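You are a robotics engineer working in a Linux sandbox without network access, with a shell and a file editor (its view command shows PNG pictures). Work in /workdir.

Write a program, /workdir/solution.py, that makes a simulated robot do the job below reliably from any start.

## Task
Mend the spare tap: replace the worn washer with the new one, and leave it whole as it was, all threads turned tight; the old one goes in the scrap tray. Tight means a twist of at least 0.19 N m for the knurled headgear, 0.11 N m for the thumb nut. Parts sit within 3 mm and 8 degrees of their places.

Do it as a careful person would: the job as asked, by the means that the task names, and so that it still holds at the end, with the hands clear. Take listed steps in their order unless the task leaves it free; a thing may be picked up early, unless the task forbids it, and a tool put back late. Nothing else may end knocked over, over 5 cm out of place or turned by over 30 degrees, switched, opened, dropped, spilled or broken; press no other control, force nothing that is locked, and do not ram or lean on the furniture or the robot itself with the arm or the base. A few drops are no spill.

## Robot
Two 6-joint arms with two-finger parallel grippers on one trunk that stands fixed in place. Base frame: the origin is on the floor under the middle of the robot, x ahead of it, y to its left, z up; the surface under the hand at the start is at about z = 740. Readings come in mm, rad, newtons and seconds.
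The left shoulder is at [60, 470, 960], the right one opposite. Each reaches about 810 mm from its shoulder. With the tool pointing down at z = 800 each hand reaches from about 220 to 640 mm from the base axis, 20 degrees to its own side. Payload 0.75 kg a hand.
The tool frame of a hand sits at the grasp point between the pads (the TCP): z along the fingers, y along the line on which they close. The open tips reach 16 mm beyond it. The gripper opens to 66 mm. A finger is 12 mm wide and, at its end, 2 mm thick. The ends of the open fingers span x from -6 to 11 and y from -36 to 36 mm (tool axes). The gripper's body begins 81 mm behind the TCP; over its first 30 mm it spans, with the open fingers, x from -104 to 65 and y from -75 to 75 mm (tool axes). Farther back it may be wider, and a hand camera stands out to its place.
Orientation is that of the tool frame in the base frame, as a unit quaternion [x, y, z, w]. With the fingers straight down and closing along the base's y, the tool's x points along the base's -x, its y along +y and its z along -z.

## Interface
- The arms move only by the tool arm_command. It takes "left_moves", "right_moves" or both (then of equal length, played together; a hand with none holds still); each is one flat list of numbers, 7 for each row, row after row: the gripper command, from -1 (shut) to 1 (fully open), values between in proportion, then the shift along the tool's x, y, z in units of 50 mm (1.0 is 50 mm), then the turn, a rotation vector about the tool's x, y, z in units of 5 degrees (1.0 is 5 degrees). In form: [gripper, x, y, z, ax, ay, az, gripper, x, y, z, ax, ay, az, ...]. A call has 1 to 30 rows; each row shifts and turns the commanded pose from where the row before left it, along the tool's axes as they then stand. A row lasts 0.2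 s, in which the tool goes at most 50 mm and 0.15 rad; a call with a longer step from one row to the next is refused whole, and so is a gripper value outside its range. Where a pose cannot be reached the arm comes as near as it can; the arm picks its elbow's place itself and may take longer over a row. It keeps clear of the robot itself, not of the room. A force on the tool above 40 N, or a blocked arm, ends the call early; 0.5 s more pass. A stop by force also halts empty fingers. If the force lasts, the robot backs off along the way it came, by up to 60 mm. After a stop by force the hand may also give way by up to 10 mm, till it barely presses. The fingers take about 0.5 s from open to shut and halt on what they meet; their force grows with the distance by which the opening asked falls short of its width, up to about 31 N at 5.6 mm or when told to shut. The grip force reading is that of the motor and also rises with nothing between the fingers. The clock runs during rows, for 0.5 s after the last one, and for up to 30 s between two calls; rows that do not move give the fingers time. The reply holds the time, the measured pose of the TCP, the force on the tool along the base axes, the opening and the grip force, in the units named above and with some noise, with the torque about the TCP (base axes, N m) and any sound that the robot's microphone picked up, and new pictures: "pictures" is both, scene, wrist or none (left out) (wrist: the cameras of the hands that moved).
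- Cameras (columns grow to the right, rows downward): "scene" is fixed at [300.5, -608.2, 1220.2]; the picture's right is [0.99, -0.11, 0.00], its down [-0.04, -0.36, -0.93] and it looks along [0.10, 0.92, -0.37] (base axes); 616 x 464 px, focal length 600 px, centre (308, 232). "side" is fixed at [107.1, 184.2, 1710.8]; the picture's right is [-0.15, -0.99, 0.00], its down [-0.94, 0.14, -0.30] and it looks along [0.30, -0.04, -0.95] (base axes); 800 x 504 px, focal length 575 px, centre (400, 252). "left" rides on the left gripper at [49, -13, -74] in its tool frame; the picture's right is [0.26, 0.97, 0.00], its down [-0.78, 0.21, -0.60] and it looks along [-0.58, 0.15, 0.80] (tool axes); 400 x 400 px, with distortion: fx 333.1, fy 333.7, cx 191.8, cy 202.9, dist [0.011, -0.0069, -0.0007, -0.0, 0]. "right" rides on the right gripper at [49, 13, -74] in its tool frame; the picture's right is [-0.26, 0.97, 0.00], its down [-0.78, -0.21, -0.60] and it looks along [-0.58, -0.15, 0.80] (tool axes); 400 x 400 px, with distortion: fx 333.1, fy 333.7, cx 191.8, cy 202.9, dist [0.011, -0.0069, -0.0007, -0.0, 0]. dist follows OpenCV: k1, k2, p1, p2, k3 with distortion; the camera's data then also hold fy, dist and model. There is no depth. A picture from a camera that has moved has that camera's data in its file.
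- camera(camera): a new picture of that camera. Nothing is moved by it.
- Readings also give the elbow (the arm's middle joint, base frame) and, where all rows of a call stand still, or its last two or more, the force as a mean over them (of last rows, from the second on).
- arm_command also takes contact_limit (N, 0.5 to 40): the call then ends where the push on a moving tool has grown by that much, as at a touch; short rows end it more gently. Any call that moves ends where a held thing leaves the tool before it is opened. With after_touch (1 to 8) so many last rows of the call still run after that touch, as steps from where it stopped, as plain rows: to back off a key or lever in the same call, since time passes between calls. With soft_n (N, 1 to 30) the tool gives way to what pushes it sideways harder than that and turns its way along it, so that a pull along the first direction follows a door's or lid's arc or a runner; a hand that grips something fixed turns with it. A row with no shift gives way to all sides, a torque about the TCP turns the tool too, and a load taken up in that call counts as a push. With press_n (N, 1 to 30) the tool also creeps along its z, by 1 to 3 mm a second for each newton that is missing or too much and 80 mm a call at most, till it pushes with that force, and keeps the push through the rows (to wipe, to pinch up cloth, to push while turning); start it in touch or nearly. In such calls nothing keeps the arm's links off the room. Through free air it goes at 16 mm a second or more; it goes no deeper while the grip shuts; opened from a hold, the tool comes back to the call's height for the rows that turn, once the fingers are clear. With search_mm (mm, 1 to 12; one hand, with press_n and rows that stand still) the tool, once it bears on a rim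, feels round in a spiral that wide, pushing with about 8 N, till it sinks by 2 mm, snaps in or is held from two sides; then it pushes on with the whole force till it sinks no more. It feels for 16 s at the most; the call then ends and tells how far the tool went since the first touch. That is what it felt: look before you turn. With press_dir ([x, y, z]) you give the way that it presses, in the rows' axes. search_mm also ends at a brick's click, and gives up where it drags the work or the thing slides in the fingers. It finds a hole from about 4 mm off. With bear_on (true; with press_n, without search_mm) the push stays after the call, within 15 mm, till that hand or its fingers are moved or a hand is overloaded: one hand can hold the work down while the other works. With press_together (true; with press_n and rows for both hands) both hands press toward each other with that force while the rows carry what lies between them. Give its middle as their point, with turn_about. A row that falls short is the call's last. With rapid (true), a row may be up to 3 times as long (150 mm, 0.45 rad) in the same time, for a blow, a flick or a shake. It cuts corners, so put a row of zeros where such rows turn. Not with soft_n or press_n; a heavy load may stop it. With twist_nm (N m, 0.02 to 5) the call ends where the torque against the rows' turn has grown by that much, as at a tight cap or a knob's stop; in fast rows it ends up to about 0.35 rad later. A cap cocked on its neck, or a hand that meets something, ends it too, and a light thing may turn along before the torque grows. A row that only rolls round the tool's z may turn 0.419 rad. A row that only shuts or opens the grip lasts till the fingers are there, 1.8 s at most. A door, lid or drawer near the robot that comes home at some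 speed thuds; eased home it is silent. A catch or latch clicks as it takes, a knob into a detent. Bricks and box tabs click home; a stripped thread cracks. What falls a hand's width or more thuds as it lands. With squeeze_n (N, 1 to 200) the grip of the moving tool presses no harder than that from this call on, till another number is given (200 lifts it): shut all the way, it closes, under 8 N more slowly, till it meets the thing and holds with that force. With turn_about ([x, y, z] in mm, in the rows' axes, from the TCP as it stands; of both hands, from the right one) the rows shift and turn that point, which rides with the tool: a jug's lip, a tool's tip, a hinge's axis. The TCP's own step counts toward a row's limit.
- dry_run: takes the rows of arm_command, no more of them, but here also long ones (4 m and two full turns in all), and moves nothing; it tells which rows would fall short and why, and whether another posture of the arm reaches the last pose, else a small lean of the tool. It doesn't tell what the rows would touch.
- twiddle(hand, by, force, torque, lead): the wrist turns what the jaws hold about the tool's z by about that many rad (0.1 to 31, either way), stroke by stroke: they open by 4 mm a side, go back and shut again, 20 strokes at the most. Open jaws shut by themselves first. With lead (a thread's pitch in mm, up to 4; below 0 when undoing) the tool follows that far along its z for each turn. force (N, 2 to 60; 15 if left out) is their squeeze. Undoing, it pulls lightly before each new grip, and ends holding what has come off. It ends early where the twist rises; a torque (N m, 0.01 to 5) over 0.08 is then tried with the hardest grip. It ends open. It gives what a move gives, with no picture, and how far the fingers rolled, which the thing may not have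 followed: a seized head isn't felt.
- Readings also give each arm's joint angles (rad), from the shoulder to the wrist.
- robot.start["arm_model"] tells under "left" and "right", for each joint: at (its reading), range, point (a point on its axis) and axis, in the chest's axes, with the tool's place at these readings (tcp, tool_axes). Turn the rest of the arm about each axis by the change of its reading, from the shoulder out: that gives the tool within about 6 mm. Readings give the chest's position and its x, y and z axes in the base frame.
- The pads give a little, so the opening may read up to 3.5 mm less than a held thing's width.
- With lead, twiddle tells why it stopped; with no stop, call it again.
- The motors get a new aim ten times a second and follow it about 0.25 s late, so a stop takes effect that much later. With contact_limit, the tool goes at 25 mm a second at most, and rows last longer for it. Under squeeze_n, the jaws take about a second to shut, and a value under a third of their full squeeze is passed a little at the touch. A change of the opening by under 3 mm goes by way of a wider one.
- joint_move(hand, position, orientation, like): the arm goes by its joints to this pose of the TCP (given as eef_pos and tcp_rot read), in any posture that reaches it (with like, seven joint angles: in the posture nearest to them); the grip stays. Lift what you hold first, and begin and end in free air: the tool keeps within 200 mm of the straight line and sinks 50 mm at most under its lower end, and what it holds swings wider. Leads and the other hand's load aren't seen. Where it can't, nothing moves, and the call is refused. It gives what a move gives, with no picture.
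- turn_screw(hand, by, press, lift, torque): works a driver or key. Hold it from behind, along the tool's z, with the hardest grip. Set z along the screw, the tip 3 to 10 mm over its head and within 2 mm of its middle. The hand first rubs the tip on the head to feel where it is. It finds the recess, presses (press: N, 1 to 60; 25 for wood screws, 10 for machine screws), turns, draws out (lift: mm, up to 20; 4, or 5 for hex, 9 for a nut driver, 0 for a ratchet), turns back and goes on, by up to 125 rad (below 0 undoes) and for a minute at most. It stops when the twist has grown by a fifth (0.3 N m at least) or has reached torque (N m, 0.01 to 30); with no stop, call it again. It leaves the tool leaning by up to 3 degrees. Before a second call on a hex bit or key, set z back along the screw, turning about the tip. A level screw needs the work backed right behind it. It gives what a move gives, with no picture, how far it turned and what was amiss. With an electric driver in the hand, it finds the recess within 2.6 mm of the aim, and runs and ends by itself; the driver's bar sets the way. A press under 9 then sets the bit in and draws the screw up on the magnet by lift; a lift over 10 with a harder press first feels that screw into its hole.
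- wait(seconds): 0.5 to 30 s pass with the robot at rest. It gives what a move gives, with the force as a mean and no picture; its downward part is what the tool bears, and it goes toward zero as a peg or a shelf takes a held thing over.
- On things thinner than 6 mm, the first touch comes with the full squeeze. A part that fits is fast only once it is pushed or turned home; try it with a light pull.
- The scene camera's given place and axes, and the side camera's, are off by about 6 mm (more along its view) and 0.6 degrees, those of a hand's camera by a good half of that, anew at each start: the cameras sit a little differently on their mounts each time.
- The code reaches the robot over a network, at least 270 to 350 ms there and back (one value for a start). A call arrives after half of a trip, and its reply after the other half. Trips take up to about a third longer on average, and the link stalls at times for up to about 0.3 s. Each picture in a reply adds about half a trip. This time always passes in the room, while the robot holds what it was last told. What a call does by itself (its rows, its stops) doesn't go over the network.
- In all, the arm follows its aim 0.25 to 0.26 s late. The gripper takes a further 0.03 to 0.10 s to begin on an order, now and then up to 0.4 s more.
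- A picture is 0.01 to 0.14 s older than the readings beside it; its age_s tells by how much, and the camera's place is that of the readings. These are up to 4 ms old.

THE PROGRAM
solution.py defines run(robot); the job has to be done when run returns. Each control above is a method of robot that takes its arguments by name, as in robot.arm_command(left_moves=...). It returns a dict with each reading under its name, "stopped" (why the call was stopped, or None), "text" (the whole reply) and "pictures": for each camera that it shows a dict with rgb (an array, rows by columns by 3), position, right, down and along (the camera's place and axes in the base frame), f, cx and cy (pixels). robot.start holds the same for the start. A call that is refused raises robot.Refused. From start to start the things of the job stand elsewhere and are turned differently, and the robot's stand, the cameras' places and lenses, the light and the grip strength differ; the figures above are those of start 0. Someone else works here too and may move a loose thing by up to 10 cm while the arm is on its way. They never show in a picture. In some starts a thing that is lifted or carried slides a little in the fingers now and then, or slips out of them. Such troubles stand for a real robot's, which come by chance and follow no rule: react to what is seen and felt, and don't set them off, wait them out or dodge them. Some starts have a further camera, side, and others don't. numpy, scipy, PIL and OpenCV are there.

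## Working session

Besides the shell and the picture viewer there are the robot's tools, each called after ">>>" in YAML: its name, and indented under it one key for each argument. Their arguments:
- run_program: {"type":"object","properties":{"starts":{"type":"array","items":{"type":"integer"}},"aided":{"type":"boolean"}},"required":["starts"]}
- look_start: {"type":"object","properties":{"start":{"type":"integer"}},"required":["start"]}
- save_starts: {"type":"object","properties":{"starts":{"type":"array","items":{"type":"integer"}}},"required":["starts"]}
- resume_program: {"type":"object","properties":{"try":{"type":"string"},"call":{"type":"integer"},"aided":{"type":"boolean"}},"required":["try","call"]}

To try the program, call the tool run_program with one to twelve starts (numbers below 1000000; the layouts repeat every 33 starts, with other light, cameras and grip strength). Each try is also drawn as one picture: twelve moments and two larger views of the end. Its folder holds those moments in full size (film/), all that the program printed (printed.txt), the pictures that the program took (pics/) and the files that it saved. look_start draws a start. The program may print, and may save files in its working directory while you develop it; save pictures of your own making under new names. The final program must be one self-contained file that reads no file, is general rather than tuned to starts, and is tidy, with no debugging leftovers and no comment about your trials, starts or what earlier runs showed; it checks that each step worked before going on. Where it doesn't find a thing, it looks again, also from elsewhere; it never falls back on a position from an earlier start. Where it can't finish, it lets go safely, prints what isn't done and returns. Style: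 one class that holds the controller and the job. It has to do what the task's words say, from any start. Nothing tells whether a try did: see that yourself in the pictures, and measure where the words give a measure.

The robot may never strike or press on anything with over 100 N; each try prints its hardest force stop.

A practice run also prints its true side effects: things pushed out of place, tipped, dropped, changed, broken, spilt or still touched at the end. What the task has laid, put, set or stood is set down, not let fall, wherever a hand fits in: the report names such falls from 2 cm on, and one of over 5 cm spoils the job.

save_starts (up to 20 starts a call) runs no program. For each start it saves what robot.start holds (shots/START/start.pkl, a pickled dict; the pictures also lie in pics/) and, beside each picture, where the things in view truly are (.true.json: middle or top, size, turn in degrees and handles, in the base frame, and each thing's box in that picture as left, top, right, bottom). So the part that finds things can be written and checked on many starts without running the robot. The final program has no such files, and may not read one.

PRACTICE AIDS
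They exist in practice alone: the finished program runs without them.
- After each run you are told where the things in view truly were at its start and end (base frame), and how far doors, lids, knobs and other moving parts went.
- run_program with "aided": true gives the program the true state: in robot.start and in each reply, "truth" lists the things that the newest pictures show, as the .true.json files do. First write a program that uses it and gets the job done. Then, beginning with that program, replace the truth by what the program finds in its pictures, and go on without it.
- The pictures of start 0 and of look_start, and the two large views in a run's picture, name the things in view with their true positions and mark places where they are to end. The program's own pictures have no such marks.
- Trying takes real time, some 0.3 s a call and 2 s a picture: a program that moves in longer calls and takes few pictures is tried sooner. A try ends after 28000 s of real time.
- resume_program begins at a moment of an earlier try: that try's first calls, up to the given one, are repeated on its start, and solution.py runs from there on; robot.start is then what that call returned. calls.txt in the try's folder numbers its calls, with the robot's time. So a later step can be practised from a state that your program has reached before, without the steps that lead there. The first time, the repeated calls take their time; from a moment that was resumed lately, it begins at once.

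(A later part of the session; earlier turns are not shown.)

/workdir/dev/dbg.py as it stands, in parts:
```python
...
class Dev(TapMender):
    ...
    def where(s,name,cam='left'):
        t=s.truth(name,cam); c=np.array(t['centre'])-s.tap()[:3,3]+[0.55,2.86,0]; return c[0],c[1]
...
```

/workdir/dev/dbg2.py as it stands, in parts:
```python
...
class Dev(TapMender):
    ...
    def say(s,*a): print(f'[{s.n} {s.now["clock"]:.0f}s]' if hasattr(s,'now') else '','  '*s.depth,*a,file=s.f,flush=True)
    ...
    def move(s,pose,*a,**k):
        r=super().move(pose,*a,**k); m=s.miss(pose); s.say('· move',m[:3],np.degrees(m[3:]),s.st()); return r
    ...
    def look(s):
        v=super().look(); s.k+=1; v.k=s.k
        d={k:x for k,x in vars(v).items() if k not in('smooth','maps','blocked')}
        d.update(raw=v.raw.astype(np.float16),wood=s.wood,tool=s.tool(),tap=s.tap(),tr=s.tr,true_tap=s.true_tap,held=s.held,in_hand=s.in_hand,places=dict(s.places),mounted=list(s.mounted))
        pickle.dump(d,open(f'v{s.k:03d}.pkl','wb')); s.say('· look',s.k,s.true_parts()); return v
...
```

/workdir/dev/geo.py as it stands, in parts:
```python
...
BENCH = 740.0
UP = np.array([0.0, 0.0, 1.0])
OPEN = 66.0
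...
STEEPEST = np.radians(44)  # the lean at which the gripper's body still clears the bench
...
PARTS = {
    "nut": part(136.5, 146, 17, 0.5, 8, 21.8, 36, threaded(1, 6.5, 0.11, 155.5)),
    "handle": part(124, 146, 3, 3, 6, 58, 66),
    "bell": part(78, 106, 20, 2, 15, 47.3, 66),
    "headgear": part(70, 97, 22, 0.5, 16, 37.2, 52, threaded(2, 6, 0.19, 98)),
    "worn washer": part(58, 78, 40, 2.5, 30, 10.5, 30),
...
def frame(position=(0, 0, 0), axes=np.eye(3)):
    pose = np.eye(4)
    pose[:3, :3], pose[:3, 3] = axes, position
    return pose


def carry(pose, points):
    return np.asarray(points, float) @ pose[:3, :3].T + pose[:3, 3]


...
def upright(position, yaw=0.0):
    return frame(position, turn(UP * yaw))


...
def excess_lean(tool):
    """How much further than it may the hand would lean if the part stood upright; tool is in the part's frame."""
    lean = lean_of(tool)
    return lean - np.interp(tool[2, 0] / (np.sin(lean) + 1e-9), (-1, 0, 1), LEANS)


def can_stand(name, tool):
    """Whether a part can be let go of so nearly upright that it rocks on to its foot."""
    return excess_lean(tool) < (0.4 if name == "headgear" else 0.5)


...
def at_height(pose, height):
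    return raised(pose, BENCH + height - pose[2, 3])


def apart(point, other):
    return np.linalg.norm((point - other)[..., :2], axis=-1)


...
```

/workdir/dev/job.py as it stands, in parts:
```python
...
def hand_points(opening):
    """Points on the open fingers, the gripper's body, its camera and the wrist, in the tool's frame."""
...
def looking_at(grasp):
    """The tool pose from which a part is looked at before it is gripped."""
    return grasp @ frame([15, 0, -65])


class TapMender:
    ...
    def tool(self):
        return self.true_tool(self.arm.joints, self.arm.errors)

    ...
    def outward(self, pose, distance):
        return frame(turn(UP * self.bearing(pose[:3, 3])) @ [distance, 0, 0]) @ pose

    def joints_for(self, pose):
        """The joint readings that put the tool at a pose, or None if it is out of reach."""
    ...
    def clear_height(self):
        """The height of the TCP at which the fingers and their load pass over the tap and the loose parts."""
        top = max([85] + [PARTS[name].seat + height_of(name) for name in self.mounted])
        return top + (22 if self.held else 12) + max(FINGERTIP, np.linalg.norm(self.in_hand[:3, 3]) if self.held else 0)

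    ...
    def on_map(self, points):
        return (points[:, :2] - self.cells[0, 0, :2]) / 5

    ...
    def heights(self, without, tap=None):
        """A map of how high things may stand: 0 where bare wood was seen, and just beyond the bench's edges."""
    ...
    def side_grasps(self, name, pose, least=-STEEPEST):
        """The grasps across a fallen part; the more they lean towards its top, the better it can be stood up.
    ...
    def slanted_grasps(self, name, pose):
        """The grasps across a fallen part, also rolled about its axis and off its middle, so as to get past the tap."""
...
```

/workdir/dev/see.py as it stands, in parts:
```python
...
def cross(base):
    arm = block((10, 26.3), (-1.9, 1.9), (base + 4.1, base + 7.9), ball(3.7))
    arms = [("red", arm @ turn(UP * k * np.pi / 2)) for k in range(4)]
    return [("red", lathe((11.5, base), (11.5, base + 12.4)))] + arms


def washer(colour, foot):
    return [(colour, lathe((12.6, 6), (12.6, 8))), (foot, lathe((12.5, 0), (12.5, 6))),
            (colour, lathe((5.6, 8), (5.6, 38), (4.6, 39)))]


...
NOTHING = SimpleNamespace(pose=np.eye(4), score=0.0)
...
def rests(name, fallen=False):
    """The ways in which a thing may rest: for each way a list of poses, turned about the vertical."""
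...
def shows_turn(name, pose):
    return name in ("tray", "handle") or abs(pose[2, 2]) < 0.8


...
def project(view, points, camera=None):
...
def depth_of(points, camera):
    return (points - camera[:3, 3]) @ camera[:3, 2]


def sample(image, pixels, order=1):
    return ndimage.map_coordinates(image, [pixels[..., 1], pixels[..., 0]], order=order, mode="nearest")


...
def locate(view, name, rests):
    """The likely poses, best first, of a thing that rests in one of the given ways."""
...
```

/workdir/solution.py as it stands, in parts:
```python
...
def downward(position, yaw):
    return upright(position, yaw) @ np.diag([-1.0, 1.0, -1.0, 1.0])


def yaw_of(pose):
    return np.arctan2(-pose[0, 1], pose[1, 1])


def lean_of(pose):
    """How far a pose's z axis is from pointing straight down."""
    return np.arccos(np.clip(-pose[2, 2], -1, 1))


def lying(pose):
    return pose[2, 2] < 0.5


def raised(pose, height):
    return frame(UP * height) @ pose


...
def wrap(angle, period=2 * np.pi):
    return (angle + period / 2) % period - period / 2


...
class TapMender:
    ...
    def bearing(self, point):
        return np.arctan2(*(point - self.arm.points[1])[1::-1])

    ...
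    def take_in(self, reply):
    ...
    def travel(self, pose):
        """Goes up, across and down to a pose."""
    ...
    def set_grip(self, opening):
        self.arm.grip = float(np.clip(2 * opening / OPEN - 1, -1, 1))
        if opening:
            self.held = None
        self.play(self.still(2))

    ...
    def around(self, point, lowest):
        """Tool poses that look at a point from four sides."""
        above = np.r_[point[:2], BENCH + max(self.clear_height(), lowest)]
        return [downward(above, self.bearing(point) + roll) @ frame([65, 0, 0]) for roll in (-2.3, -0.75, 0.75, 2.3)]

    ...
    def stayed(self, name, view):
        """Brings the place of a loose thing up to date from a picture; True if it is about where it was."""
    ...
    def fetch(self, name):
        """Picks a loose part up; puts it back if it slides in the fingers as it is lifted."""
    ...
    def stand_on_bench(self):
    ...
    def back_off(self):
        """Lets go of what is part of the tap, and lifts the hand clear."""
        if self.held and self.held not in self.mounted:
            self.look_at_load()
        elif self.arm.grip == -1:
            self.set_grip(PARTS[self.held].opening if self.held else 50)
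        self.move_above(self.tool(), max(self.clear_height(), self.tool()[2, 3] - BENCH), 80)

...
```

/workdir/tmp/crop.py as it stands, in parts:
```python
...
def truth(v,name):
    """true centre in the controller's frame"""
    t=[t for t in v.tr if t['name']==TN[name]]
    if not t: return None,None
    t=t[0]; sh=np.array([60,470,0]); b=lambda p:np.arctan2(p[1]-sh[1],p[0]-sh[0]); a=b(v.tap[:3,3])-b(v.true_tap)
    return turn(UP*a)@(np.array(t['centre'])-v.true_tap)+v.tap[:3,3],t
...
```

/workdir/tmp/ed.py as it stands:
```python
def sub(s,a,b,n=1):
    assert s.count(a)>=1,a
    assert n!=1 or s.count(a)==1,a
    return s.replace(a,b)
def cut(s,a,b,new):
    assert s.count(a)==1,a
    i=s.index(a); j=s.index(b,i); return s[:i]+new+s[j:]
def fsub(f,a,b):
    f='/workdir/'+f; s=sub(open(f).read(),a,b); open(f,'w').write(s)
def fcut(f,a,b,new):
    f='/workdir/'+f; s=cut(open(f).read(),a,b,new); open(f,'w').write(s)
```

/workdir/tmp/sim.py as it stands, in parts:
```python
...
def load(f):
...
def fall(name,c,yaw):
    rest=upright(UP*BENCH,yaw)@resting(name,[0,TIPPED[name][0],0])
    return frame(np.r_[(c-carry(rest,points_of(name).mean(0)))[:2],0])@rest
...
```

View /workdir/tmp/a.png

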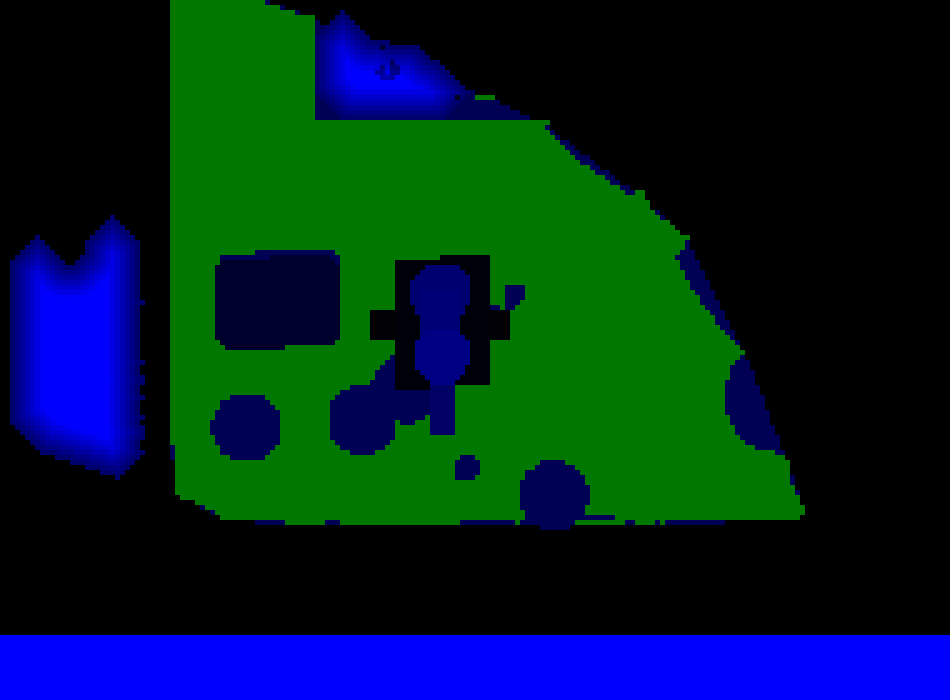

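```bash
cd /workdir/tmp; cat > prof2.py <<'EOF'
import sys; sys.argv=['x','/workdir/dev']
from sim import *
s=load('/workdir/runs/056_start6/state_255.pkl'); s.mounted=[]; name='new washer'; s.places.pop(name,None); s.cluttered=[]; H=s.heights(name)
print(s.arm.limits.round(2).tolist(), s.clear_height(), s.arm.points[1])
pts=hand_points(30); HH=ndimage.maximum_filter(H,3)
def cc(pose):
    hand=carry(pose,pts); below=sample(HH,s.on_map(hand),0); depth=(np.where(below>0,below+8,-0.06*pts[:,2])+BENCH-hand[:,2]).clip(0); return 2*depth.max()+0.03*(depth**2).sum()
for c in ((390,10),(400,-40),(350,-60),(560,200),(350,280)):
    print(c)
    for az in range(-180,180,45):
        pose=fall(name,np.r_[c,740],np.radians(az)); row=[]
        for cost,g in s.side_grasps(name,pose,0.4):
            a=s.joints_for(g) is not None; b=s.joints_for(s.outward(at_height(g,s.clear_height()),5)) is not None; d=s.joints_for(looking_at(g)) is not None
            row.append(f"{cost:3.0f}+{cc(g):5.0f} {'G' if a else '-'}{'A' if b else '-'}{'L' if d else '-'}")
        print(f'{az:5}',' | '.join(row))
EOF
timeout 80 python prof2.py 2>&1 | cut -c1-200
```

```text
[[-3.05, 3.05], [-1.82, 1.22], [0.03, 3.11], [-3.05, 3.05], [-1.83, 2.2], [-3.05, 3.05]] 113.0 [ 60.1 470.1 960. ]
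(390, 10)
 -180   0+  240 GAL |  15+   50 GAL |  31+    0 GAL |  10+  245 GAL |  25+   79 GAL |  81+   34 GAL
 -135   0+  415 --- |  15+  158 --- |  31+   38 -AL |  10+   87 --- |  25+   29 --- |  81+    0 -A-
  -90   0+   14 --- |  15+    0 --- |  31+    0 --- |  10+    0 --- |  25+    0 --- |  81+    0 ---
  -45   0+   14 --- |  15+    0 --- |  31+    0 --- |  10+    0 --- |  25+    0 --- |  81+    0 ---
    0   0+  534 --- |  15+  235 --- |  31+   89 --- |  10+  497 --- |  25+  197 --- |  81+   56 ---
   45   0+ 4447 GAL |  15+ 2119 GAL |  31+  698 GAL |  10+ 2510 GAL |  25+ 1173 GAL |  81+  485 GAL
   90   0+ 1428 GAL |  15+  665 GAL |  31+  294 GAL |  10+ 1342 GAL |  25+  717 GAL |  81+  250 GAL
  135   0+  297 GAL |  15+  120 GAL |  31+   40 GAL |  10+  376 GAL |  25+  123 GAL |  81+   41 GAL
(400, -40)
 -180   0+  461 GAL |  15+  102 GAL |  31+    5 GAL |  10+  500 GAL |  25+  177 GAL |  81+   47 GAL
 -135   0+  580 --- |  15+  240 --- |  31+   45 --- |  10+   86 --- |  25+   25 --- |  81+    0 ---
  -90   0+ 1750 --- |  15+  580 --- |  31+  100 --- |  10+   80 --- |  25+    0 --- |  81+    0 ---
  -45   0+ 1433 --- |  15+  492 --- |  31+   81 --- |  10+   78 --- |  25+    0 --- |  81+    0 ---
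    0   0+  128 --- |  15+   25 --- |  31+    0 --- |  10+   49 --- |  25+    4 --- |  81+    0 ---
   45   0+ 3911 --- |  15+ 1703 --- |  31+  567 --- |  10+  912 --- |  25+  326 --- |  81+   88 ---
   90   0+ 5162 GAL |  15+ 2404 GAL |  31+  800 GAL |  10+  844 GAL |  25+  250 GAL |  81+    0 GAL
  135   0+  905 GAL |  15+  321 GAL |  31+   60 GAL |  10+  231 GAL |  25+   66 GAL |  81+   13 GAL
(350, -60)
 -180   0+  638 GAL |  15+   82 GAL |  31+   13 GAL |  10+  506 GAL |  25+   65 GAL |  81+    6 GAL
 -135   0+  209 --- |  15+  136 --- |  31+   59 --- |  10+  290 --- |  25+  129 --- |  81+   57 ---
  -90   0+ 1459 --- |  15+  475 --- |  31+   88 --- |  10+  342 --- |  25+  132 --- |  81+   34 ---
  -45   0+ 1363 --- |  15+  388 --- |  31+   69 --- |  10+  137 --- |  25+   32 --- |  81+    0 ---
    0   0+  134 --- |  15+   27 --- |  31+    0 --- |  10+    0 --- |  25+    0 --- |  81+    0 ---
   45   0+ 2000 -AL |  15+  797 GAL |  31+  269 GAL |  10+   38 -AL |  25+    0 GAL |  81+    0 GAL
   90   0+ 2627 GAL |  15+ 1062 GAL |  31+  309 GAL |  10+  265 GAL |  25+   91 GAL |  81+    0 GAL
  135   0+  505 GAL |  15+  223 GAL |  31+   65 GAL |  10+  314 GAL |  25+  133 GAL |  81+   57 GAL
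(560, 200)
 -180   0+ 1331 GAL |  15+  997 GAL |  31+  823 GAL |  10+ 1020 GAL |  25+  845 GAL |  81+  936 GAL
 -135   0+ 5888 GAL |  15+ 2716 GAL |  31+ 1173 GAL |  10+ 2257 GAL |  25+ 1158 GAL |  81+  693 GAL
  -90   0+ 1277 --- |  15+  534 --- |  31+  158 --- |  10+  632 --- |  25+  296 --- |  81+   86 ---
  -45   0+12823 --- |  15+ 7879 --- |  31+ 4509 --- |  10+ 3107 --- |  25+ 1295 --- |  81+  326 ---
    0   0+25182 --- |  15+15427 --- |  31+ 8272 --- |  10+ 5843 --- |  25+ 1673 --- |  81+  190 ---
   45   0+  316 --- |  15+  302 --- |  31+  299 --- |  10+  273 --- |  25+  214 --- |  81+  191 ---
   90   0+ 1129 GAL |  15+ 1004 GAL |  31+  963 GAL |  10+ 1196 GAL |  25+ 1043 GAL |  81+  980 GAL
  135   0+  780 GAL |  15+  409 GAL |  31+  394 GAL |  10+  542 GAL |  25+  385 GAL |  81+  367 GAL
(350, 280)
 -180   0+  594 GAL |  15+   37 GAL |  31+   11 GAL |  10+  449 GAL |  25+   28 GAL |  81+    0 GAL
 -135   0+  128 GAL |  15+   82 GAL |  31+   30 GAL |  10+  118 GAL |  25+   58 GAL |  81+   25 GAL
  -90   0+ 1326 GAL |  15+  475 GAL |  31+  163 GAL |  10+   99 GAL |  25+    0 GAL |  81+    0 GAL
  -45   0+ 1216 GAL |  15+  398 GAL |  31+   95 GAL |  10+   63 GAL |  25+   13 GAL |  81+    0 GAL
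    0   0+  578 GAL |  15+   67 GAL |  31+    0 GAL |  10+   99 GAL |  25+   16 GAL |  81+    0 GAL
   45   0+12666 GAL |  15+ 6990 GAL |  31+ 3525 GAL |  10+ 2157 GAL |  25+  590 GAL |  81+  101 GAL
   90   0+25381 GAL |  15+13613 GAL |  31+ 6031 GAL |  10+ 4924 GAL |  25+  922 GAL |  81+   81 GAL
  135   0+  110 GAL |  15+   85 GAL |  31+   30 GAL |  10+  110 -A- |  25+   52 -AL |  81+   25 GAL
```

```bash
cd /workdir/tmp; cat > e93.py <<'EOF'
from ed import *
fsub('dev/job.py','self.side_grasps(name, laid, STEEPEST), heights, OPEN)[0]','self.side_grasps(name, laid, STEEPEST / 2), heights, OPEN)[0]')
fsub('dev/job.py','''        if fallen:
            aside = carry(self.in_hand, UP * PARTS[name].waist)[1] * (abs(self.in_hand[1, 2]) < 0.7)
            seen.pose = frame(-aside * self.tool()[:3, 1] * [1, 1, 0]) @ seen.pose
''','''        if fallen and abs(self.in_hand[1, 2]) < 0.7:
            seen.pose = squared_up(seen.pose, PARTS[name].waist, self.tool())
''')
fsub('dev/job.py','''class TapMender:''','''def squared_up(pose, waist, tool):
    """The pose of a fallen part once the closing fingers have pushed it to their middle and turned it along their pads."""
    middle, across = carry(pose, UP * waist), tool[:3, 1] * [1, 1, 0]
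    spin = np.arcsin(np.clip(pose[:3, 2] @ tool[:3, 1] / (np.cross(across, UP) @ pose[:3, 2] + 1e-9), -0.7, 0.7))
    spin *= -shows_turn(None, pose)
    return upright(middle - across * ((middle - tool[:3, 3]) @ tool[:3, 1]), spin) @ frame(-middle) @ pose


class TapMender:''')
fsub('tmp/sim.py',"s.tried_places=[];","s.cluttered=[]; s.tried_places=[];")
EOF
python e93.py; cat > t1.py <<'EOF'
import sys; sys.argv=['x','/workdir/dev']
from sim import *
s=load('/workdir/runs/056_start6/state_255.pkl'); name='new washer'
p=fall(name,np.r_[400,0,740],0.7)
for c,g in list(s.slanted_grasps(name,p))[::37]:
    for d in (0.35,):
        q=upright(carry(p,UP*30)+[2,3,0],d)@frame(-carry(p,UP*30))@p
        a=np.linalg.inv(g)@q; b=np.linalg.inv(g)@squared_up(q,30,g); print(round(a[1,2],3),round(carry(a,UP*30)[1],1),'->',round(b[1,2],3),round(carry(b,UP*30)[1],1))
EOF
python t1.py | head -12; (timeout 60 python sim.py /workdir/dev "new washer" 6 0 > s0.txt 2>&1 &  timeout 60 python sim.py /workdir/dev "new washer" 6 1 > s1.txt 2>&1; wait); cat s0.txt s1.txt
```

```text
2 12s [541  20] az-18 lean35 inhand138 tilt90 | [330 305] az-31 lean26 inhand77 tilt27
1 0s [601 156] az112 lean26 inhand77 tilt27
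1 1s [557 -28] az147 lean39 inhand68 tilt24
2 2s [290   5] az-89 lean9 inhand94 tilt90 | [305 225] az15 lean26 inhand77 tilt27
2 2s [357 249] az-76 lean9 inhand94 tilt90 | [305 225] az15 lean26 inhand77 tilt27
2 2s [495 -16] az48 lean17 inhand103 tilt90 | [280 190] az38 lean44 inhand59 tilt15
2 1s [266 215] az94 lean9 inhand94 tilt90 | [280 205] az25 lean35 inhand68 tilt24
1 0s [375 -66] az175 lean35 inhand68 tilt18
2 2s [292 194] az-99 lean9 inhand112 tilt90 | [280 205] az10 lean35 inhand68 tilt24
[0 3 6]
2 2s [386  14] az52 lean0 inhand103 tilt90 | [330 305] az-61 lean26 inhand77 tilt27
2 11s [323 213] az152 lean26 inhand130 tilt90 | [330 305] az-31 lean26 inhand77 tilt27
2 2s [364 179] az-162 lean0 inhand103 tilt90 | [330 305] az-61 lean26 inhand77 tilt27
1 0s [394 -27] az-166 lean44 inhand59 tilt15
2 2s [525  26] az109 lean9 inhand94 tilt90 | [305 225] az15 lean26 inhand77 tilt27
2 2s [537  67] az145 lean9 inhand94 tilt90 | [305 225] az45 lean26 inhand77 tilt27
2 2s [435 -20] az-90 lean18 inhand121 tilt90 | [280 205] az10 lean35 inhand68 tilt24
2 8s [456 -18] az-7 lean26 inhand130 tilt90 | [480 225] az75 lean35 inhand68 tilt24
2 11s [259 264] az-165 lean35 inhand138 tilt90 | [480 225] az75 lean35 inhand68 tilt24
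[0 1 8]
Traceback (most recent call last):
  File "/workdir/tmp/t1.py", line 8, in <module>
    a=np.linalg.inv(g)@q; b=np.linalg.inv(g)@squared_up(q,30,g); print(round(a[1,2],3),round(carry(a,UP*30)[1],1),'->',round(b[1,2],3),round(carry(b,UP*30)[1],1))
                                             ~~~~~~~~~~^^^^^^^^
  File "/workdir/dev/job.py", line 22, in squared_up
    spin *= -shows_turn(None, pose)
            ^^^^^^^^^^^^^^^^^^^^^^^
TypeError: The numpy boolean negative, the `-` operator, is not supported, use the `~` operator or the logical_not function instead.
```

```bash
cd /workdir/tmp; cat > e94.py <<'EOF'
from ed import *
fcut('dev/job.py','''    middle, across = carry(pose, UP * waist)''','''

class TapMender:''','''    middle, axis, across = carry(pose, UP * waist), pose[:3, 2], tool[:3, 1]
    spin = -np.arctan(axis @ across / (np.cross(UP, axis) @ across)) if abs(axis[2]) < 0.8 else 0
    return upright(middle - across * [1, 1, 0] * ((middle - tool[:3, 3]) @ across), spin) @ frame(-middle) @ pose
''')
EOF
python e94.py; python t1.py | head -12; (timeout 45 python sim.py /workdir/dev "headgear" 4 0 > s0.txt 2>&1 &  timeout 45 python sim.py /workdir/dev "bell" 4 1 > s1.txt 2>&1; wait); cat s0.txt s1.txt; grep -A3 "MARK dropped new washer" ../runs/056_start{1,6,9,20,23}/log.txt | grep -E "look" | cut -c1-160; for n in 1 6 9 20 23; do awk '/MARK dropped new washer/{f=1} f&&/look [0-9]/{print FILENAME, $0; exit}' ../runs/056_start$n/log.txt; done; for n in 1 6 9 20 23; do awk '/MARK dropped worn washer/{f=1} f&&/look [0-9]/{print FILENAME, $0; exit}' ../runs/056_start$n/log.txt; done
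```

```text
0.334 1.0 -> -0.0 -0.0
0.323 8.2 -> 0.004 0.7
-0.334 -1.0 -> -0.0 -0.0
-0.323 -1.8 -> -0.004 -0.1
2 6s [521  26] az-18 lean30 inhand134 tilt90 | [393 315] az-175 lean35 inhand73 tilt23
2 1s [608 137] az112 lean26 inhand81 tilt90 | [342 315] az1 lean35 inhand73 tilt23
2 2s [405  11] az147 lean18 inhand90 tilt90 | [307 225] az15 lean35 inhand73 tilt23
2 2s [289  25] az-89 lean18 inhand90 tilt90 | [307 225] az15 lean35 inhand73 tilt23
2 2s [457 229] az-76 lean18 inhand90 tilt90 | [281 207] az70 lean35 inhand73 tilt23
2 2s [331 -76] az48 lean35 inhand73 tilt90 | [281 207] az70 lean35 inhand73 tilt23
[0 0 6]
2 2s [296  11] az52 lean18 inhand90 tilt90 | [325 155] az70 lean44 inhand46 tilt2
1 0s [448 201] az152 lean47 inhand46 tilt2
1 1s [300 249] az-162 lean24 inhand72 tilt28
1 0s [410 -23] az-166 lean44 inhand46 tilt0
1 1s [260 -34] az109 lean24 inhand72 tilt28
1 1s [435   7] az145 lean31 inhand64 tilt20
[0 5 1]
../runs/056_start1/log.txt-[230 567s]  · look 50 new washer [  50.6 -123.8] z-12.0 y-130.0 t103
../runs/056_start6/log.txt-[258 651s]  · look 50 new washer [-25.3  19.6] z13.0 y44.0 t24
../runs/056_start9/log.txt-[241 584s]  · look 50 new washer [-40.1 174.2] z-9.0 y52.0 t103
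../runs/056_start20/log.txt-[233 577s]  · look 50 new washer [-140.2 -174.5] z-12.0 y74.0 t103
../runs/056_start23/log.txt-[246 618s]  · look 50 new washer [  49.9 -278. ] z-11.0 y-158.0 t103
../runs/056_start1/log.txt [230 567s]  · look 50 new washer [  50.6 -123.8] z-12.0 y-130.0 t103
../runs/056_start6/log.txt [258 651s]  · look 50 new washer [-25.3  19.6] z13.0 y44.0 t24
../runs/056_start9/log.txt [241 584s]  · look 50 new washer [-40.1 174.2] z-9.0 y52.0 t103
../runs/056_start20/log.txt [233 577s]  · look 50 new washer [-140.2 -174.5] z-12.0 y74.0 t103
../runs/056_start23/log.txt [246 618s]  · look 50 new washer [  49.9 -278. ] z-11.0 y-158.0 t103
../runs/056_start1/log.txt [202 500s]      · look 42 new washer [118.4 -87.4] z0.0 y89.0 t0
../runs/056_start6/log.txt [232 579s]      · look 42 new washer [-111.6  -23.8] z0.0 y50.0 t0
../runs/056_start9/log.txt [215 521s]      · look 42 new washer [-118.5  -91.4] z0.0 y90.0 t0
../runs/056_start20/log.txt [206 516s]      · look 42 new washer [  20.1 -104.4] z0.0 y-90.0 t0
../runs/056_start23/log.txt [220 548s]      · look 42 new washer [ -2.6 -95.2] z0.0 y132.0 t0
```

```bash
cd /workdir; cat > dev/rec3.py <<'EOF'
from dbg2 import *
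def run(robot):
    e=Dev(robot,'/workdir/runs/056_start9/state_238.pkl'); e.take_in(robot.start); name='new washer'; e.upset.add(name); e.topic=name; e.cluttered=[]
    natural=e.side_grasps; t0=time.time()
    def true(): 
        t=[t for t in e.tr if t['name']==name]; return (t[0]['tilt'],np.round(t[0]['centre'])) if t else None
    try:
        for rnd,(want,push) in enumerate([(None,2.8),(59,3.3),(77,2.4),(None,None)]):
            e.false_leads,e.tried_grasps,e.tried_places=[],[],[]
            def some(n,pose,least=-STEEPEST):
                for c,g in natural(n,pose,least):
                    t=np.linalg.inv(pose)@g
                    yield c+(0 if want is None or abs(np.degrees(lean_of(t))-want)<2 and (t[2,0]>0)==(want==59) else 150),g
            e.side_grasps=some
            for i in range(3):
                try:
                    e.fetch(name); t=np.linalg.inv(e.in_hand); info=f'round {rnd} inhand {np.degrees(lean_of(t)):.0f} cam {t[2,0]:.2f} excess {np.degrees(excess_lean(t)):.0f} can {can_stand(name,t)}'
                    e.stand_on_bench(); e.set_grip(OPEN); p=e.places[name][:3,3]; e.travel(e.around(p,120)[1]); e.stayed(name,e.look())
                    print(info,'->',true(),'lying',lying(e.places[name]),e.n,f'{time.time()-t0:.0f}s',flush=True)
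                    if not lying(e.places[name]): break
                except Setback as t:
                    print('setback',t); e.back_off()
                    if e.held: e.stand_on_bench()
            if push is None or time.time()-t0>260: break
            if not lying(e.places[name]):
                p=e.places[name][:3,3]; d=np.array([np.cos(push),np.sin(push),0]); e.set_grip(5)
                e.travel(downward(p-22*d+UP*49,wrap(push-e.bearing(p),np.pi)+e.bearing(p))); e.move(downward(p+22*d+UP*47,yaw_of(e.tool())),40,free=False); e.move(raised(e.tool(),40))
                e.places[name]=upright(p+20*d)
    except Exception: e.say(traceback.format_exc()); print(traceback.format_exc()[-500:])
    print('calls',e.n,'looks',e.k)
EOF
printf "import sys; sys.path.insert(0,'/workdir/dev')\nfrom rec3 import run\n" > solution.py; cd dev; python -c "import rec3"
```

```text
(no output)
```

>>> resume_program:
  try: "056_start9"
  call: 238
  aided: true

```text
start 9: the program ran to its end; ended at 1386 s after 339 calls; force stops 0; side effects: none; picture: runs/076_start9/film.png
truly, at the start (base frame, mm): new washer middle [268.0, 58.0, 759.0], turned 90.0 degrees; bell cover middle [386.0, 150.0, 838.0], turned -90.0 degrees; cross handle middle [386.0, 150.0, 870.0], turned -90.0 degrees; thumb nut middle [386.0, 150.0, 885.0], turned -90.0 degrees; scrap top [441.0, 315.0, 744.0], turned -88.0 degrees; red tin middle [341.0, -185.0, 763.0], turned 0.0 degrees; scrap tray middle [441.0, 315.0, 753.0], turned -88.0 degrees; yellow tin middle [521.0, -185.0, 763.0], turned 0.0 degrees; rice rack middle [381.0, -325.0, 755.0], turned -90.0 degrees
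truly, at the end (base frame, mm): new washer middle [320.0, 65.0, 750.0], turned 53.0 degrees; bell cover middle [369.0, 263.0, 764.0], turned -172.0 degrees; cross handle middle [351.0, 223.0, 746.0], turned -138.0 degrees; knurled headgear middle [329.0, 108.0, 778.0], turned 27.0 degrees; thumb nut middle [236.0, 168.0, 748.0], turned 4.0 degrees; worn washer middle [493.0, 234.0, 750.0], turned 54.0 degrees; scrap top [441.0, 315.0, 744.0], turned -88.0 degrees; red tin middle [341.0, -185.0, 763.0], turned 0.0 degrees; scrap tray middle [441.0, 315.0, 753.0], turned -88.0 degrees; yellow tin middle [521.0, -185.0, 763.0], turned 0.0 degrees; tap leaflet middle [681.0, 148.0, 873.0], turned -89.0 degrees; long spoon middle [284.0, -401.0, 757.0], turned -90.0 degrees; spoon rest middle [284.0, -398.0, 748.0], turned -90.0 degrees; divider middle [391.0, -491.0, 755.0], turned -30.0 degrees; rice rack middle [381.0, -325.0, 755.0], turned -90.0 degrees; tiffin frame middle [496.0, -400.0, 820.0], turned -90.0 degrees
round 0 inhand 68 cam 0.93 excess 24 can True -> (0, array([340., 340., 759.])) lying False 280 50s
setback the new washer is not where it was seen
round 1 inhand 103 cam 0.97 excess 59 can False -> (103, array([320.,  65., 750.])) lying True 563 467s
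setback a place is out of reach
calls 577 looks 174
```

```bash
cd /workdir; grep -E "look [0-9]|X |> fetch|< best_grasp|< stayed|> search|stand_on_bench|< close_on|!!|refit" runs/076_start9/log.txt | cut -c1-170 | awk '!/· look/ || (last!~/· look/){print} {last=$0}' | sed -n 18,110p
```

```text
[280 667s]  < stayed True 
[285 681s]  > fetch new washer
[287 683s]        !! dry_run {'every row is in reach': ''}
[287 683s]      < best_grasp <[-59.21 197.04  40.  ] y-26 l[0. 0.]> 
[289 685s]      · look 61 new washer [-79.  205.4] z-12.0 y-122.0 t103
[289 685s]          · refit 61 {pose=<[-61.47 198.12  -0.  ] y-0 l[0. 0.]> score=0.00}
[289 685s]      < stayed False 
[290 685s]        !! dry_run {'every row is in reach': ''}
[290 685s]      < best_grasp <[-80.88 212.21  22.24] y160 l[-32.95  24.66]> 
[295 700s]      · look 62 new washer [-79.  205.4] z-12.0 y-122.0 t103
[295 700s]          · refit 62 {pose=<[-60.02 198.98  14.09] y156 l[-51.01  22.61]> score=0.00}
[295 700s]        > search new washer
[299 711s]          · look 63 new washer [-79.  205.4] z-12.0 y-122.0 t103
[327 775s]      < stayed False 
[328 775s]        !! dry_run {'every row is in reach': ''}
[328 775s]      < best_grasp <[-77.86 -54.35  40.  ] y-57 l[0. 0.]> 
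[331 782s]      · look 77 new washer [-79.  205.4] z-12.0 y-122.0 t103
[331 782s]          · refit 77 {pose=<[-73.82 -52.27  -0.  ] y-0 l[-0.  0.]> score=0.40}
[331 782s]        > search new washer
[334 790s]          · look 78 new washer [-79.  205.4] z-12.0 y-122.0 t103
[372 876s]      < stayed False 
[373 876s]        !! dry_run {'every row is in reach': ''}
[373 876s]      < best_grasp <[-129.71   21.08   14.76] y54 l[-23.47 -32.14]> 
[377 889s]      · look 97 new washer [-79.  205.4] z-12.0 y-122.0 t103
[377 889s]          · refit 97 {pose=<[-128.7    45.51   14.09] y-118 l[-26.01 -49.37]> score=0.45}
[377 889s]        > search new washer
[381 902s]          · look 98 new washer [-79.  205.4] z-12.0 y-122.0 t103
[409 968s]      < stayed False 
[410 968s]        !! dry_run {'every row is in reach': ''}
[410 968s]      < best_grasp <[-77.23 -53.01  18.21] y-31 l[14.78 -9.04]> 
[414 980s]      · look 112 new washer [-79.  205.4] z-12.0 y-122.0 t103
[414 980s]          · refit 112 {pose=<[-47.58 -59.84  14.09] y156 l[-50.87  22.92]> score=0.39}
[414 980s]        > search new washer
[418 992s]          · look 113 new washer [-79.  205.4] z-12.0 y-122.0 t103
[456 1080s]      < stayed False 
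[456 1080s]    X approach the new washer is not where it was seen
[456 1080s]  X fetch the new washer is not where it was seen
[457 1083s]  > fetch new washer
[459 1084s]        !! dry_run {'every row is in reach': ''}
[459 1084s]      < best_grasp <[-72.79 203.65  16.23] y-30 l[-22.17  12.56]> 
[462 1093s]      · look 132 new washer [-79.  205.4] z-12.0 y-122.0 t103
[462 1093s]          · refit 132 {pose=<[-106.34  218.42   14.09] y-22 l[ 51.91 -20.47]> score=0.45}
[462 1093s]        > search new washer
[465 1101s]          · look 133 new washer [-79.  205.4] z-12.0 y-122.0 t103
[503 1187s]      < stayed False 
[504 1187s]        !! dry_run {'every row is in reach': ''}
[504 1187s]      < best_grasp <[-84.23 210.03  17.27] y-24 l[ 0. -0.]> 
[508 1199s]      · look 152 new washer [-79.  205.4] z-12.0 y-122.0 t103
[508 1199s]          · refit 152 {pose=<[-59.7  199.1   14.09] y156 l[-51.    22.64]> score=0.77}
[508 1199s]      < stayed True 
[512 1206s]    · look 153 new washer [-79.  205.4] z-12.0 y-122.0 t103
[512 1206s]    · refit 153 {pose=<[-59.89 199.32  14.09] y156 l[-51.    22.63]> score=0.92}
[513 1208s]    < close_on  in_hand [-26.75  -0.63   4.17] tilt [55.8  0.2] part <[-59.89 199.32  14.09] y156 l[-51.    22.63]> w 10.6 
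[514 1208s]    · look 154 new washer [-79.  206.4] z-12.0 y-122.0 t103
[514 1208s]    · refit 154 {pose=<[-59.02 199.84  14.09] y156 l[-50.91  22.84]> score=0.92}
[516 1211s]      · look 155 new washer [-80.  206.4] z13.0 y-122.0 t103
[516 1211s]  > stand_on_bench
[519 1237s]        · look 156 new washer [-28.  193.1] z138.0 y89.0 t103
[533 1283s]      · refit 158 {pose=<[-87.88 -73.68  -0.  ] y-30 l[0. 0.]> score=0.00}
[533 1283s]    > search new washer
[535 1290s]      · look 159 new washer [-66.4 -84.7] z-12.0 y53.0 t103
[563 1354s]  < stayed False 
[563 1354s]  > fetch new washer
[565 1356s]        !! dry_run {'every row is in reach': ''}
[565 1356s]      < best_grasp <[-72.04 -83.06  18.21] y-16 l[16.62 -4.88]> 
[569 1366s]      · look 173 new washer [-66.4 -84.7] z-12.0 y53.0 t103
[569 1366s]          · refit 173 {pose=<[-45.73 -95.67  14.09] y156 l[-51.13  22.35]> score=0.22}
[569 1366s]      < stayed False 
[570 1366s]        !! dry_run {'every row is in reach': ''}
[570 1366s]      < best_grasp <[-52.83 -92.09  16.23] y-27 l[-22.65  11.66]> 
[575 1381s]      · look 174 new washer [-66.4 -84.7] z-12.0 y53.0 t103
[575 1381s]          · refit 174 {pose=<[-83.85 -75.32  14.09] y-29 l[ 48.85 -26.96]> score=0.93}
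[575 1381s]      < stayed True 
[576 1384s]    X settle a place is out of reach
[576 1384s]  X fetch a place is out of reach
```

```bash
cd /workdir; python - <<'EOF'
import sys; sys.path.insert(0,'/workdir/tmp')
import os; os.chdir('/workdir/tmp')
from crop import *
ims=[]
for k in (61,62,63,64,65,66,77,97,132,152,158,173):
    f=f'/workdir/runs/076_start9/o{k:03d}.jpg'
    if os.path.exists(f): im=cv2.resize(cv2.imread(f),(400,400))
    else:
        im=load(f'/workdir/runs/076_start9/v{k:03d}.pkl').smooth.clip(0,255).astype(np.uint8)[...,::-1].copy(); cv2.putText(im,str(k),(3,14),0,0.5,(255,255,255),1)
    ims.append(im)
cv2.imwrite('/workdir/tmp/a.png',np.vstack([np.hstack(ims[i:i+4]) for i in (0,4,8)]))
EOF
grep -E "< spot" runs/076_start9/log.txt | sed -n 3,24p | cut -c1-150; tail -22 runs/076_start9/log.txt | cut -c1-200
```

```text
[245 592s]        < spot {pose=<[-59.26 168.84  14.09] y14 l[54.08 13.72]> score=0.76} 
[247 595s]        < spot {pose=<[-55.91 -46.38  -0.  ] y-0 l[-0. -0.]> score=0.34} 
[249 599s]        < spot {pose=<[-57.62 171.26  14.09] y12 l[54.55 11.74]> score=0.72} 
[254 611s]        < spot {pose=<[-58.08 170.6   14.09] y13 l[54.26 13.02]> score=0.69} 
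[280 667s]    < spot {pose=<[-42.63 191.42  -0.  ] y0 l[-0.  0.]> score=0.93} 
[289 685s]        < spot {pose=<[-60.02 198.98  14.09] y156 l[-51.01  22.61]> score=0.80} 
[295 700s]        < spot {pose=<[-388.35 -144.45 -740.  ] y-0 l[0. 0.]> score=0.00} 
[299 711s]          < spot {pose=<[-55.04 -24.47  14.09] y-100 l[ -9.83 -54.92]> score=0.44} 
[301 714s]          < spot {pose=<[-121.61   25.52   14.09] y176 l[-55.63   4.28]> score=0.52} 
[303 718s]          < spot {pose=<[-80.94 -36.5   14.09] y-35 l[ 45.57 -32.19]> score=0.59} 
[305 721s]          < spot {pose=<[-48.26 -23.12  14.09] y-81 l[  8.77 -55.1 ]> score=0.54} 
[307 725s]          < spot {pose=<[-88.64 208.64  -0.  ] y-0 l[0. 0.]> score=0.00} 
[310 734s]          < spot {pose=<[-79.24 -52.26  -0.  ] y0 l[-0.  0.]> score=0.62} 
[312 740s]          < spot {pose=<[-67.61 -69.48  -0.  ] y-0 l[0. 0.]> score=0.52} 
[314 746s]          < spot {pose=<[-43.11 -25.27  14.09] y-88 l[  1.92 -55.76]> score=0.49} 
[316 752s]          < spot {pose=<[-47.78 -67.92  14.09] y150 l[-48.19  28.12]> score=0.53} 
[319 761s]          < spot {pose=<[-85.26 -53.91  14.09] y-29 l[ 48.9  -26.88]> score=0.52} 
[321 764s]          < spot {pose=<[-105.69  219.06   14.09] y-24 l[ 50.96 -22.73]> score=0.55} 
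[323 768s]          < spot {pose=<[-73.32 -69.67  14.09] y16 l[53.77 14.91]> score=0.53} 
[325 771s]          < spot {pose=<[-174.07   41.35   14.09] y-54 l[ 32.91 -45.06]> score=0.25} 
[327 775s]          < spot {pose=<[-59.71 198.8   14.09] y156 l[-50.84  22.99]> score=0.50} 
[331 782s]        < spot {pose=<[-74.91 -18.18  14.09] y-87 l[  2.65 -55.73]> score=0.51} 
[569 1366s]        < spot {pose=<[-84.75 -75.65  14.09] y-27 l[ 49.61 -25.55]> score=0.71} 
[569 1366s]      < stayed False 
[569 1366s]      > best_grasp new washer
[570 1366s]        !! dry_run {'every row is in reach': ''}
[570 1366s]      < best_grasp <[-52.83 -92.09  16.23] y-27 l[-22.65  11.66]> 
[571 1370s]      · move [ 1.17 -3.02  6.32] [-0.63 -0.33 -0.31] <[-102.35  -70.62  106.71] y-16 l[16.66 -4.13]> j5 1.08 F[-1.   2.3 -2.6] Mz 0.04 w 65.6
[573 1379s]      · move [-1.35  1.56 -0.38] [-0.36 -0.03  0.25] <[ -37.73 -100.81  113.36] y-27 l[-22.62  12.08]> j5 0.45 F[-10.   12.4  -0.5] Mz 0.07 w 65.6
[574 1381s]      · move [-0.64  2.42 -0.2 ] [ 0.49  0.15 -0.08] <[ -38.46 -101.51   81.34] y-27 l[-22.53  11.19]> j5 0.42 F[-0.2  0.1  2.5] Mz 0.02 w 65.6
[575 1381s]      · look 174 new washer [-66.4 -84.7] z-12.0 y53.0 t103
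[575 1381s]      > stayed new washer view174
[575 1381s]        > spot view174 new washer
[575 1381s]          · refit 174 {pose=<[-83.85 -75.32  14.09] y-29 l[ 48.85 -26.96]> score=0.93}
[575 1381s]        < spot {pose=<[-83.85 -75.32  14.09] y-29 l[ 48.85 -26.96]> score=0.88} 
[575 1381s]      < stayed True 
[575 1381s]    < approach <[-398.59 -144.45 -705.52] y-0 l[55.77 -0.  ]> 
[575 1381s]    > set_grip 30
[576 1384s]    < set_grip  <[ -38.36 -101.53   78.94] y-27 l[-22.55  11.17]> j5 0.43 F[ 2.54 -3.84  1.73] Mz 0.05 w 29.6
[576 1384s]    > settle <[ -34.9  -102.33   56.53] y-29 l[-22.31  12.31]> 1.50 3 3
[576 1384s]    X settle a place is out of reach
[576 1384s]  X fetch a place is out of reach
[576 1384s]  > back_off
[577 1386s]    · move [ 1.68 -1.37 11.1 ] [-0.85 -0.87 -0.05] <[ -39.9  -100.29  101.81] y-27 l[-23.34  11.91]> j5 0.45 F[-2.5  2.2 -2.4] Mz 0.04 w 29.6
```

View /workdir/tmp/a.png

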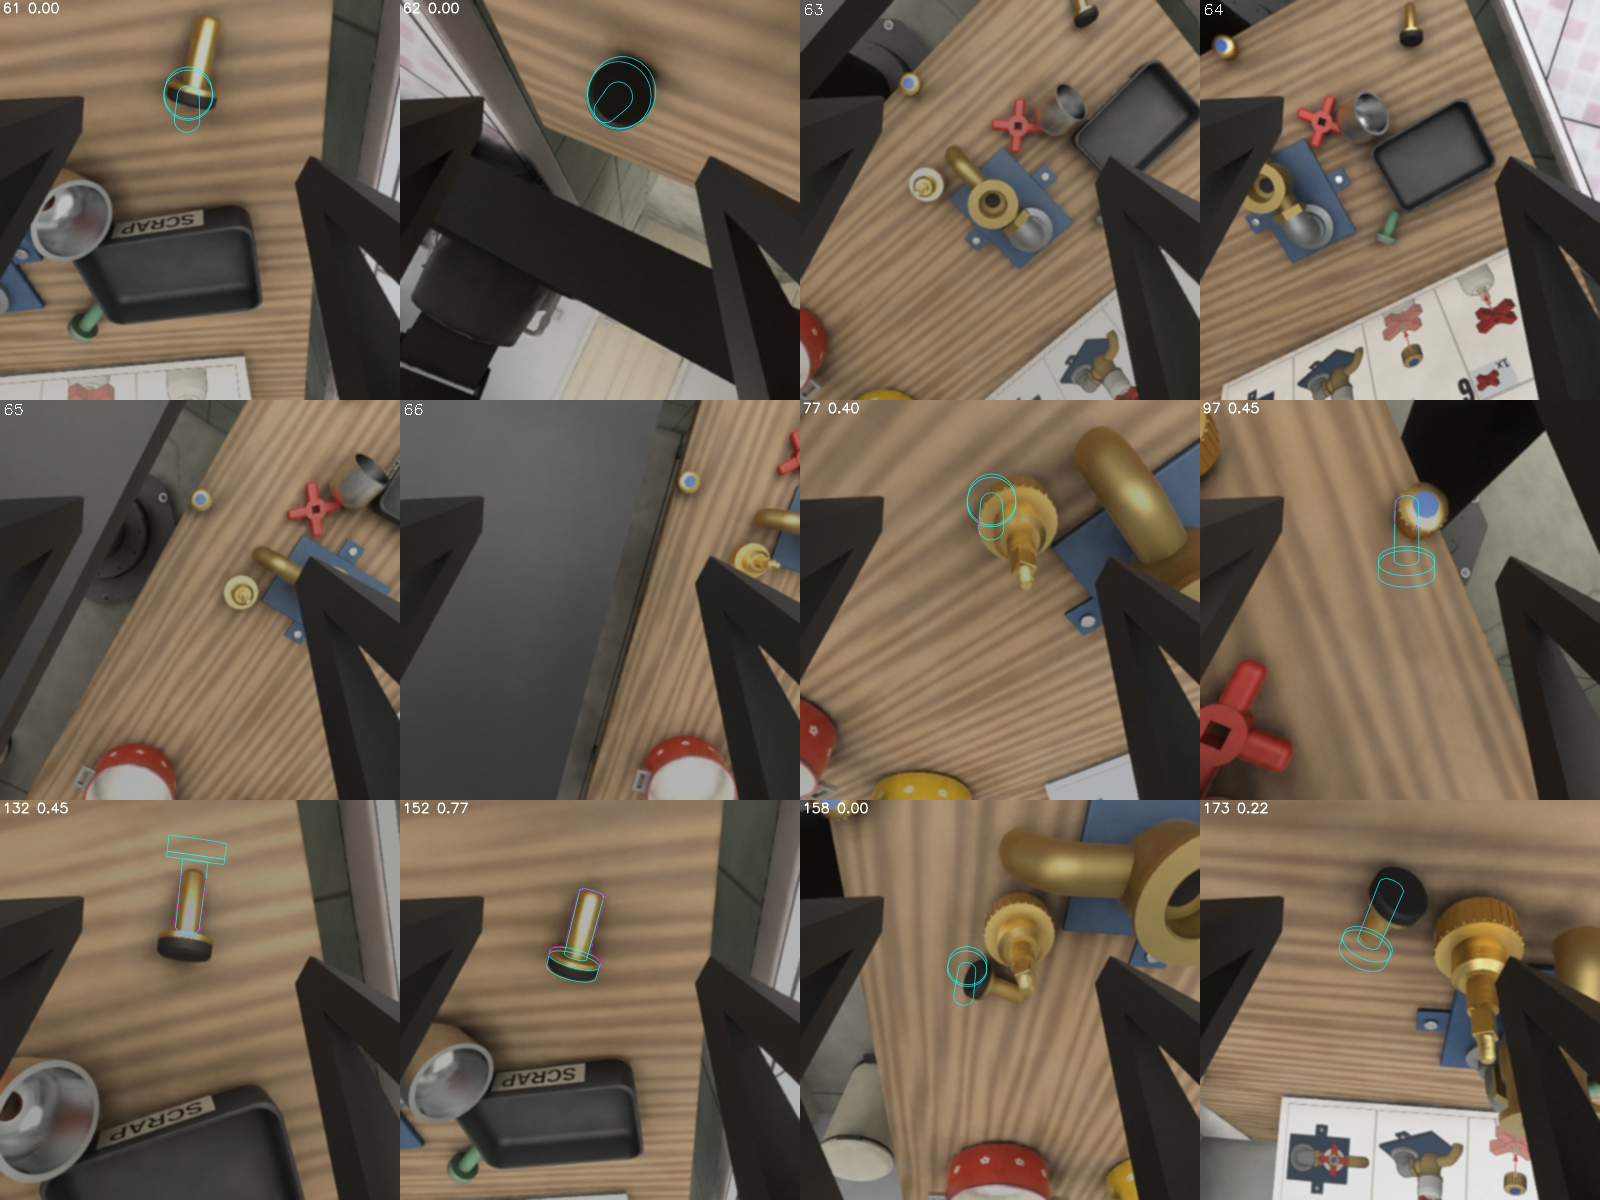

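```bash
cd /workdir/tmp; cat > t2.py <<'EOF'
import sys,os,time
os.environ['OMP_NUM_THREADS']=os.environ['OPENBLAS_NUM_THREADS']='1'
from crop import *
import see, job
cv2.setNumThreads(1)
name='new washer'; mode=sys.argv[1]; old=see.shape_of
def new(n,pose,view): return washer('brass','dark') if n==name and lying(pose) else old(n,pose,view)
if mode=='dark': see.shape_of=new
out=[]; t0=time.time()
for k in [51,53,54,55,56,61,64,74,76,132,152,153,154,158,173,174,159,160,161,162,163,164,165,166,167]:
    v=load(f'/workdir/runs/076_start9/v{k:03d}.pkl'); c,t=truth(v,name)
    if c is None or time.time()-t0>40: continue
    p=project(v,c)
    if not ((p>15)&(p<385)).all() or np.isfinite(sample(v.blocked,p[None],0))[0]: continue
    S=[s for poses in rests(name,True) for s in locate(v,name,poses)]
    near=[s for s in S if apart(carry(s.pose,UP*20),c)<30]; far=[s.score for s in S if apart(carry(s.pose,UP*20),c)>=30]
    b=max(near+[NOTHING],key=lambda s:s.score)
    print(k,int(depth_of(c,v.pose)),f"{b.score:.2f} daz {np.degrees(wrap(np.arctan2(b.pose[1,2],b.pose[0,2])-np.radians(t['yaw']-90))):.0f} lying {lying(b.pose)} d {apart(carry(b.pose,UP*20),c):.0f} false {max(far+[0]):.2f}",flush=True)
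EOF
(timeout 60 python t2.py none > s0.txt 2>&1 & timeout 60 python t2.py dark > s1.txt 2>&1; wait); paste s0.txt s1.txt | column -t -s$'\t'
```

```text
bash: column: command not found
```

```bash
cd /workdir/tmp; paste s0.txt s1.txt
```

```text
51 366 0.81 daz 54 lying True d 1 false 0.64	51 366 0.55 daz 56 lying True d 1 false 0.57
54 361 0.77 daz 50 lying True d 2 false 0.00	54 361 0.54 daz 49 lying True d 2 false 0.00
55 164 0.70 daz -93 lying True d 20 false 0.00	55 164 0.37 daz 160 lying False d 17 false 0.00
56 105 0.37 daz -25 lying False d 23 false 0.00	56 105 0.46 daz 51 lying True d 1 false 0.00
61 158 0.85 daz 8 lying True d 2 false 0.00	61 158 0.73 daz 8 lying True d 2 false 0.00
64 352 0.70 daz 6 lying True d 2 false 0.58	64 352 0.61 daz 9 lying True d 2 false 0.57
74 301 0.56 daz 4 lying True d 1 false 0.67	74 301 0.44 daz 6 lying True d 1 false 0.67
76 313 0.75 daz 8 lying True d 2 false 0.00	76 313 0.60 daz 5 lying True d 2 false 0.00
132 152 0.37 daz 12 lying False d 8 false 0.00	132 152 0.37 daz 12 lying False d 8 false 0.00
152 156 0.77 daz 8 lying True d 2 false 0.00	152 156 0.63 daz 8 lying True d 2 false 0.00
153 96 0.92 daz 8 lying True d 2 false 0.00	153 96 0.68 daz 8 lying True d 2 false 0.00
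154 95 0.82 daz -172 lying False d 6 false 0.00	154 95 0.82 daz -172 lying False d 6 false 0.00
158 219 0.51 daz 2 lying True d 25 false 0.67	158 219 0.38 daz -8 lying False d 8 false 0.67
173 153 0.76 daz 10 lying True d 1 false 0.59	173 153 0.79 daz 7 lying True d 0 false 0.58
174 150 0.93 daz 8 lying True d 0 false 0.58	174 150 0.82 daz 8 lying True d 0 false 0.51
159 397 0.85 daz 5 lying True d 1 false 0.66	159 397 0.58 daz 12 lying True d 2 false 0.66
161 395 0.83 daz 8 lying True d 1 false 0.67	161 395 0.62 daz 10 lying True d 2 false 0.67
164 306 0.76 daz 6 lying True d 1 false 0.66	164 306 0.45 daz 5 lying True d 0 false 0.64
165 291 0.59 daz 7 lying True d 0 false 0.56	165 291 0.43 daz -40 lying False d 13 false 0.61
167 212 0.90 daz 8 lying True d 1 false 0.62	167 212 0.66 daz 7 lying True d 0 false 0.62
```

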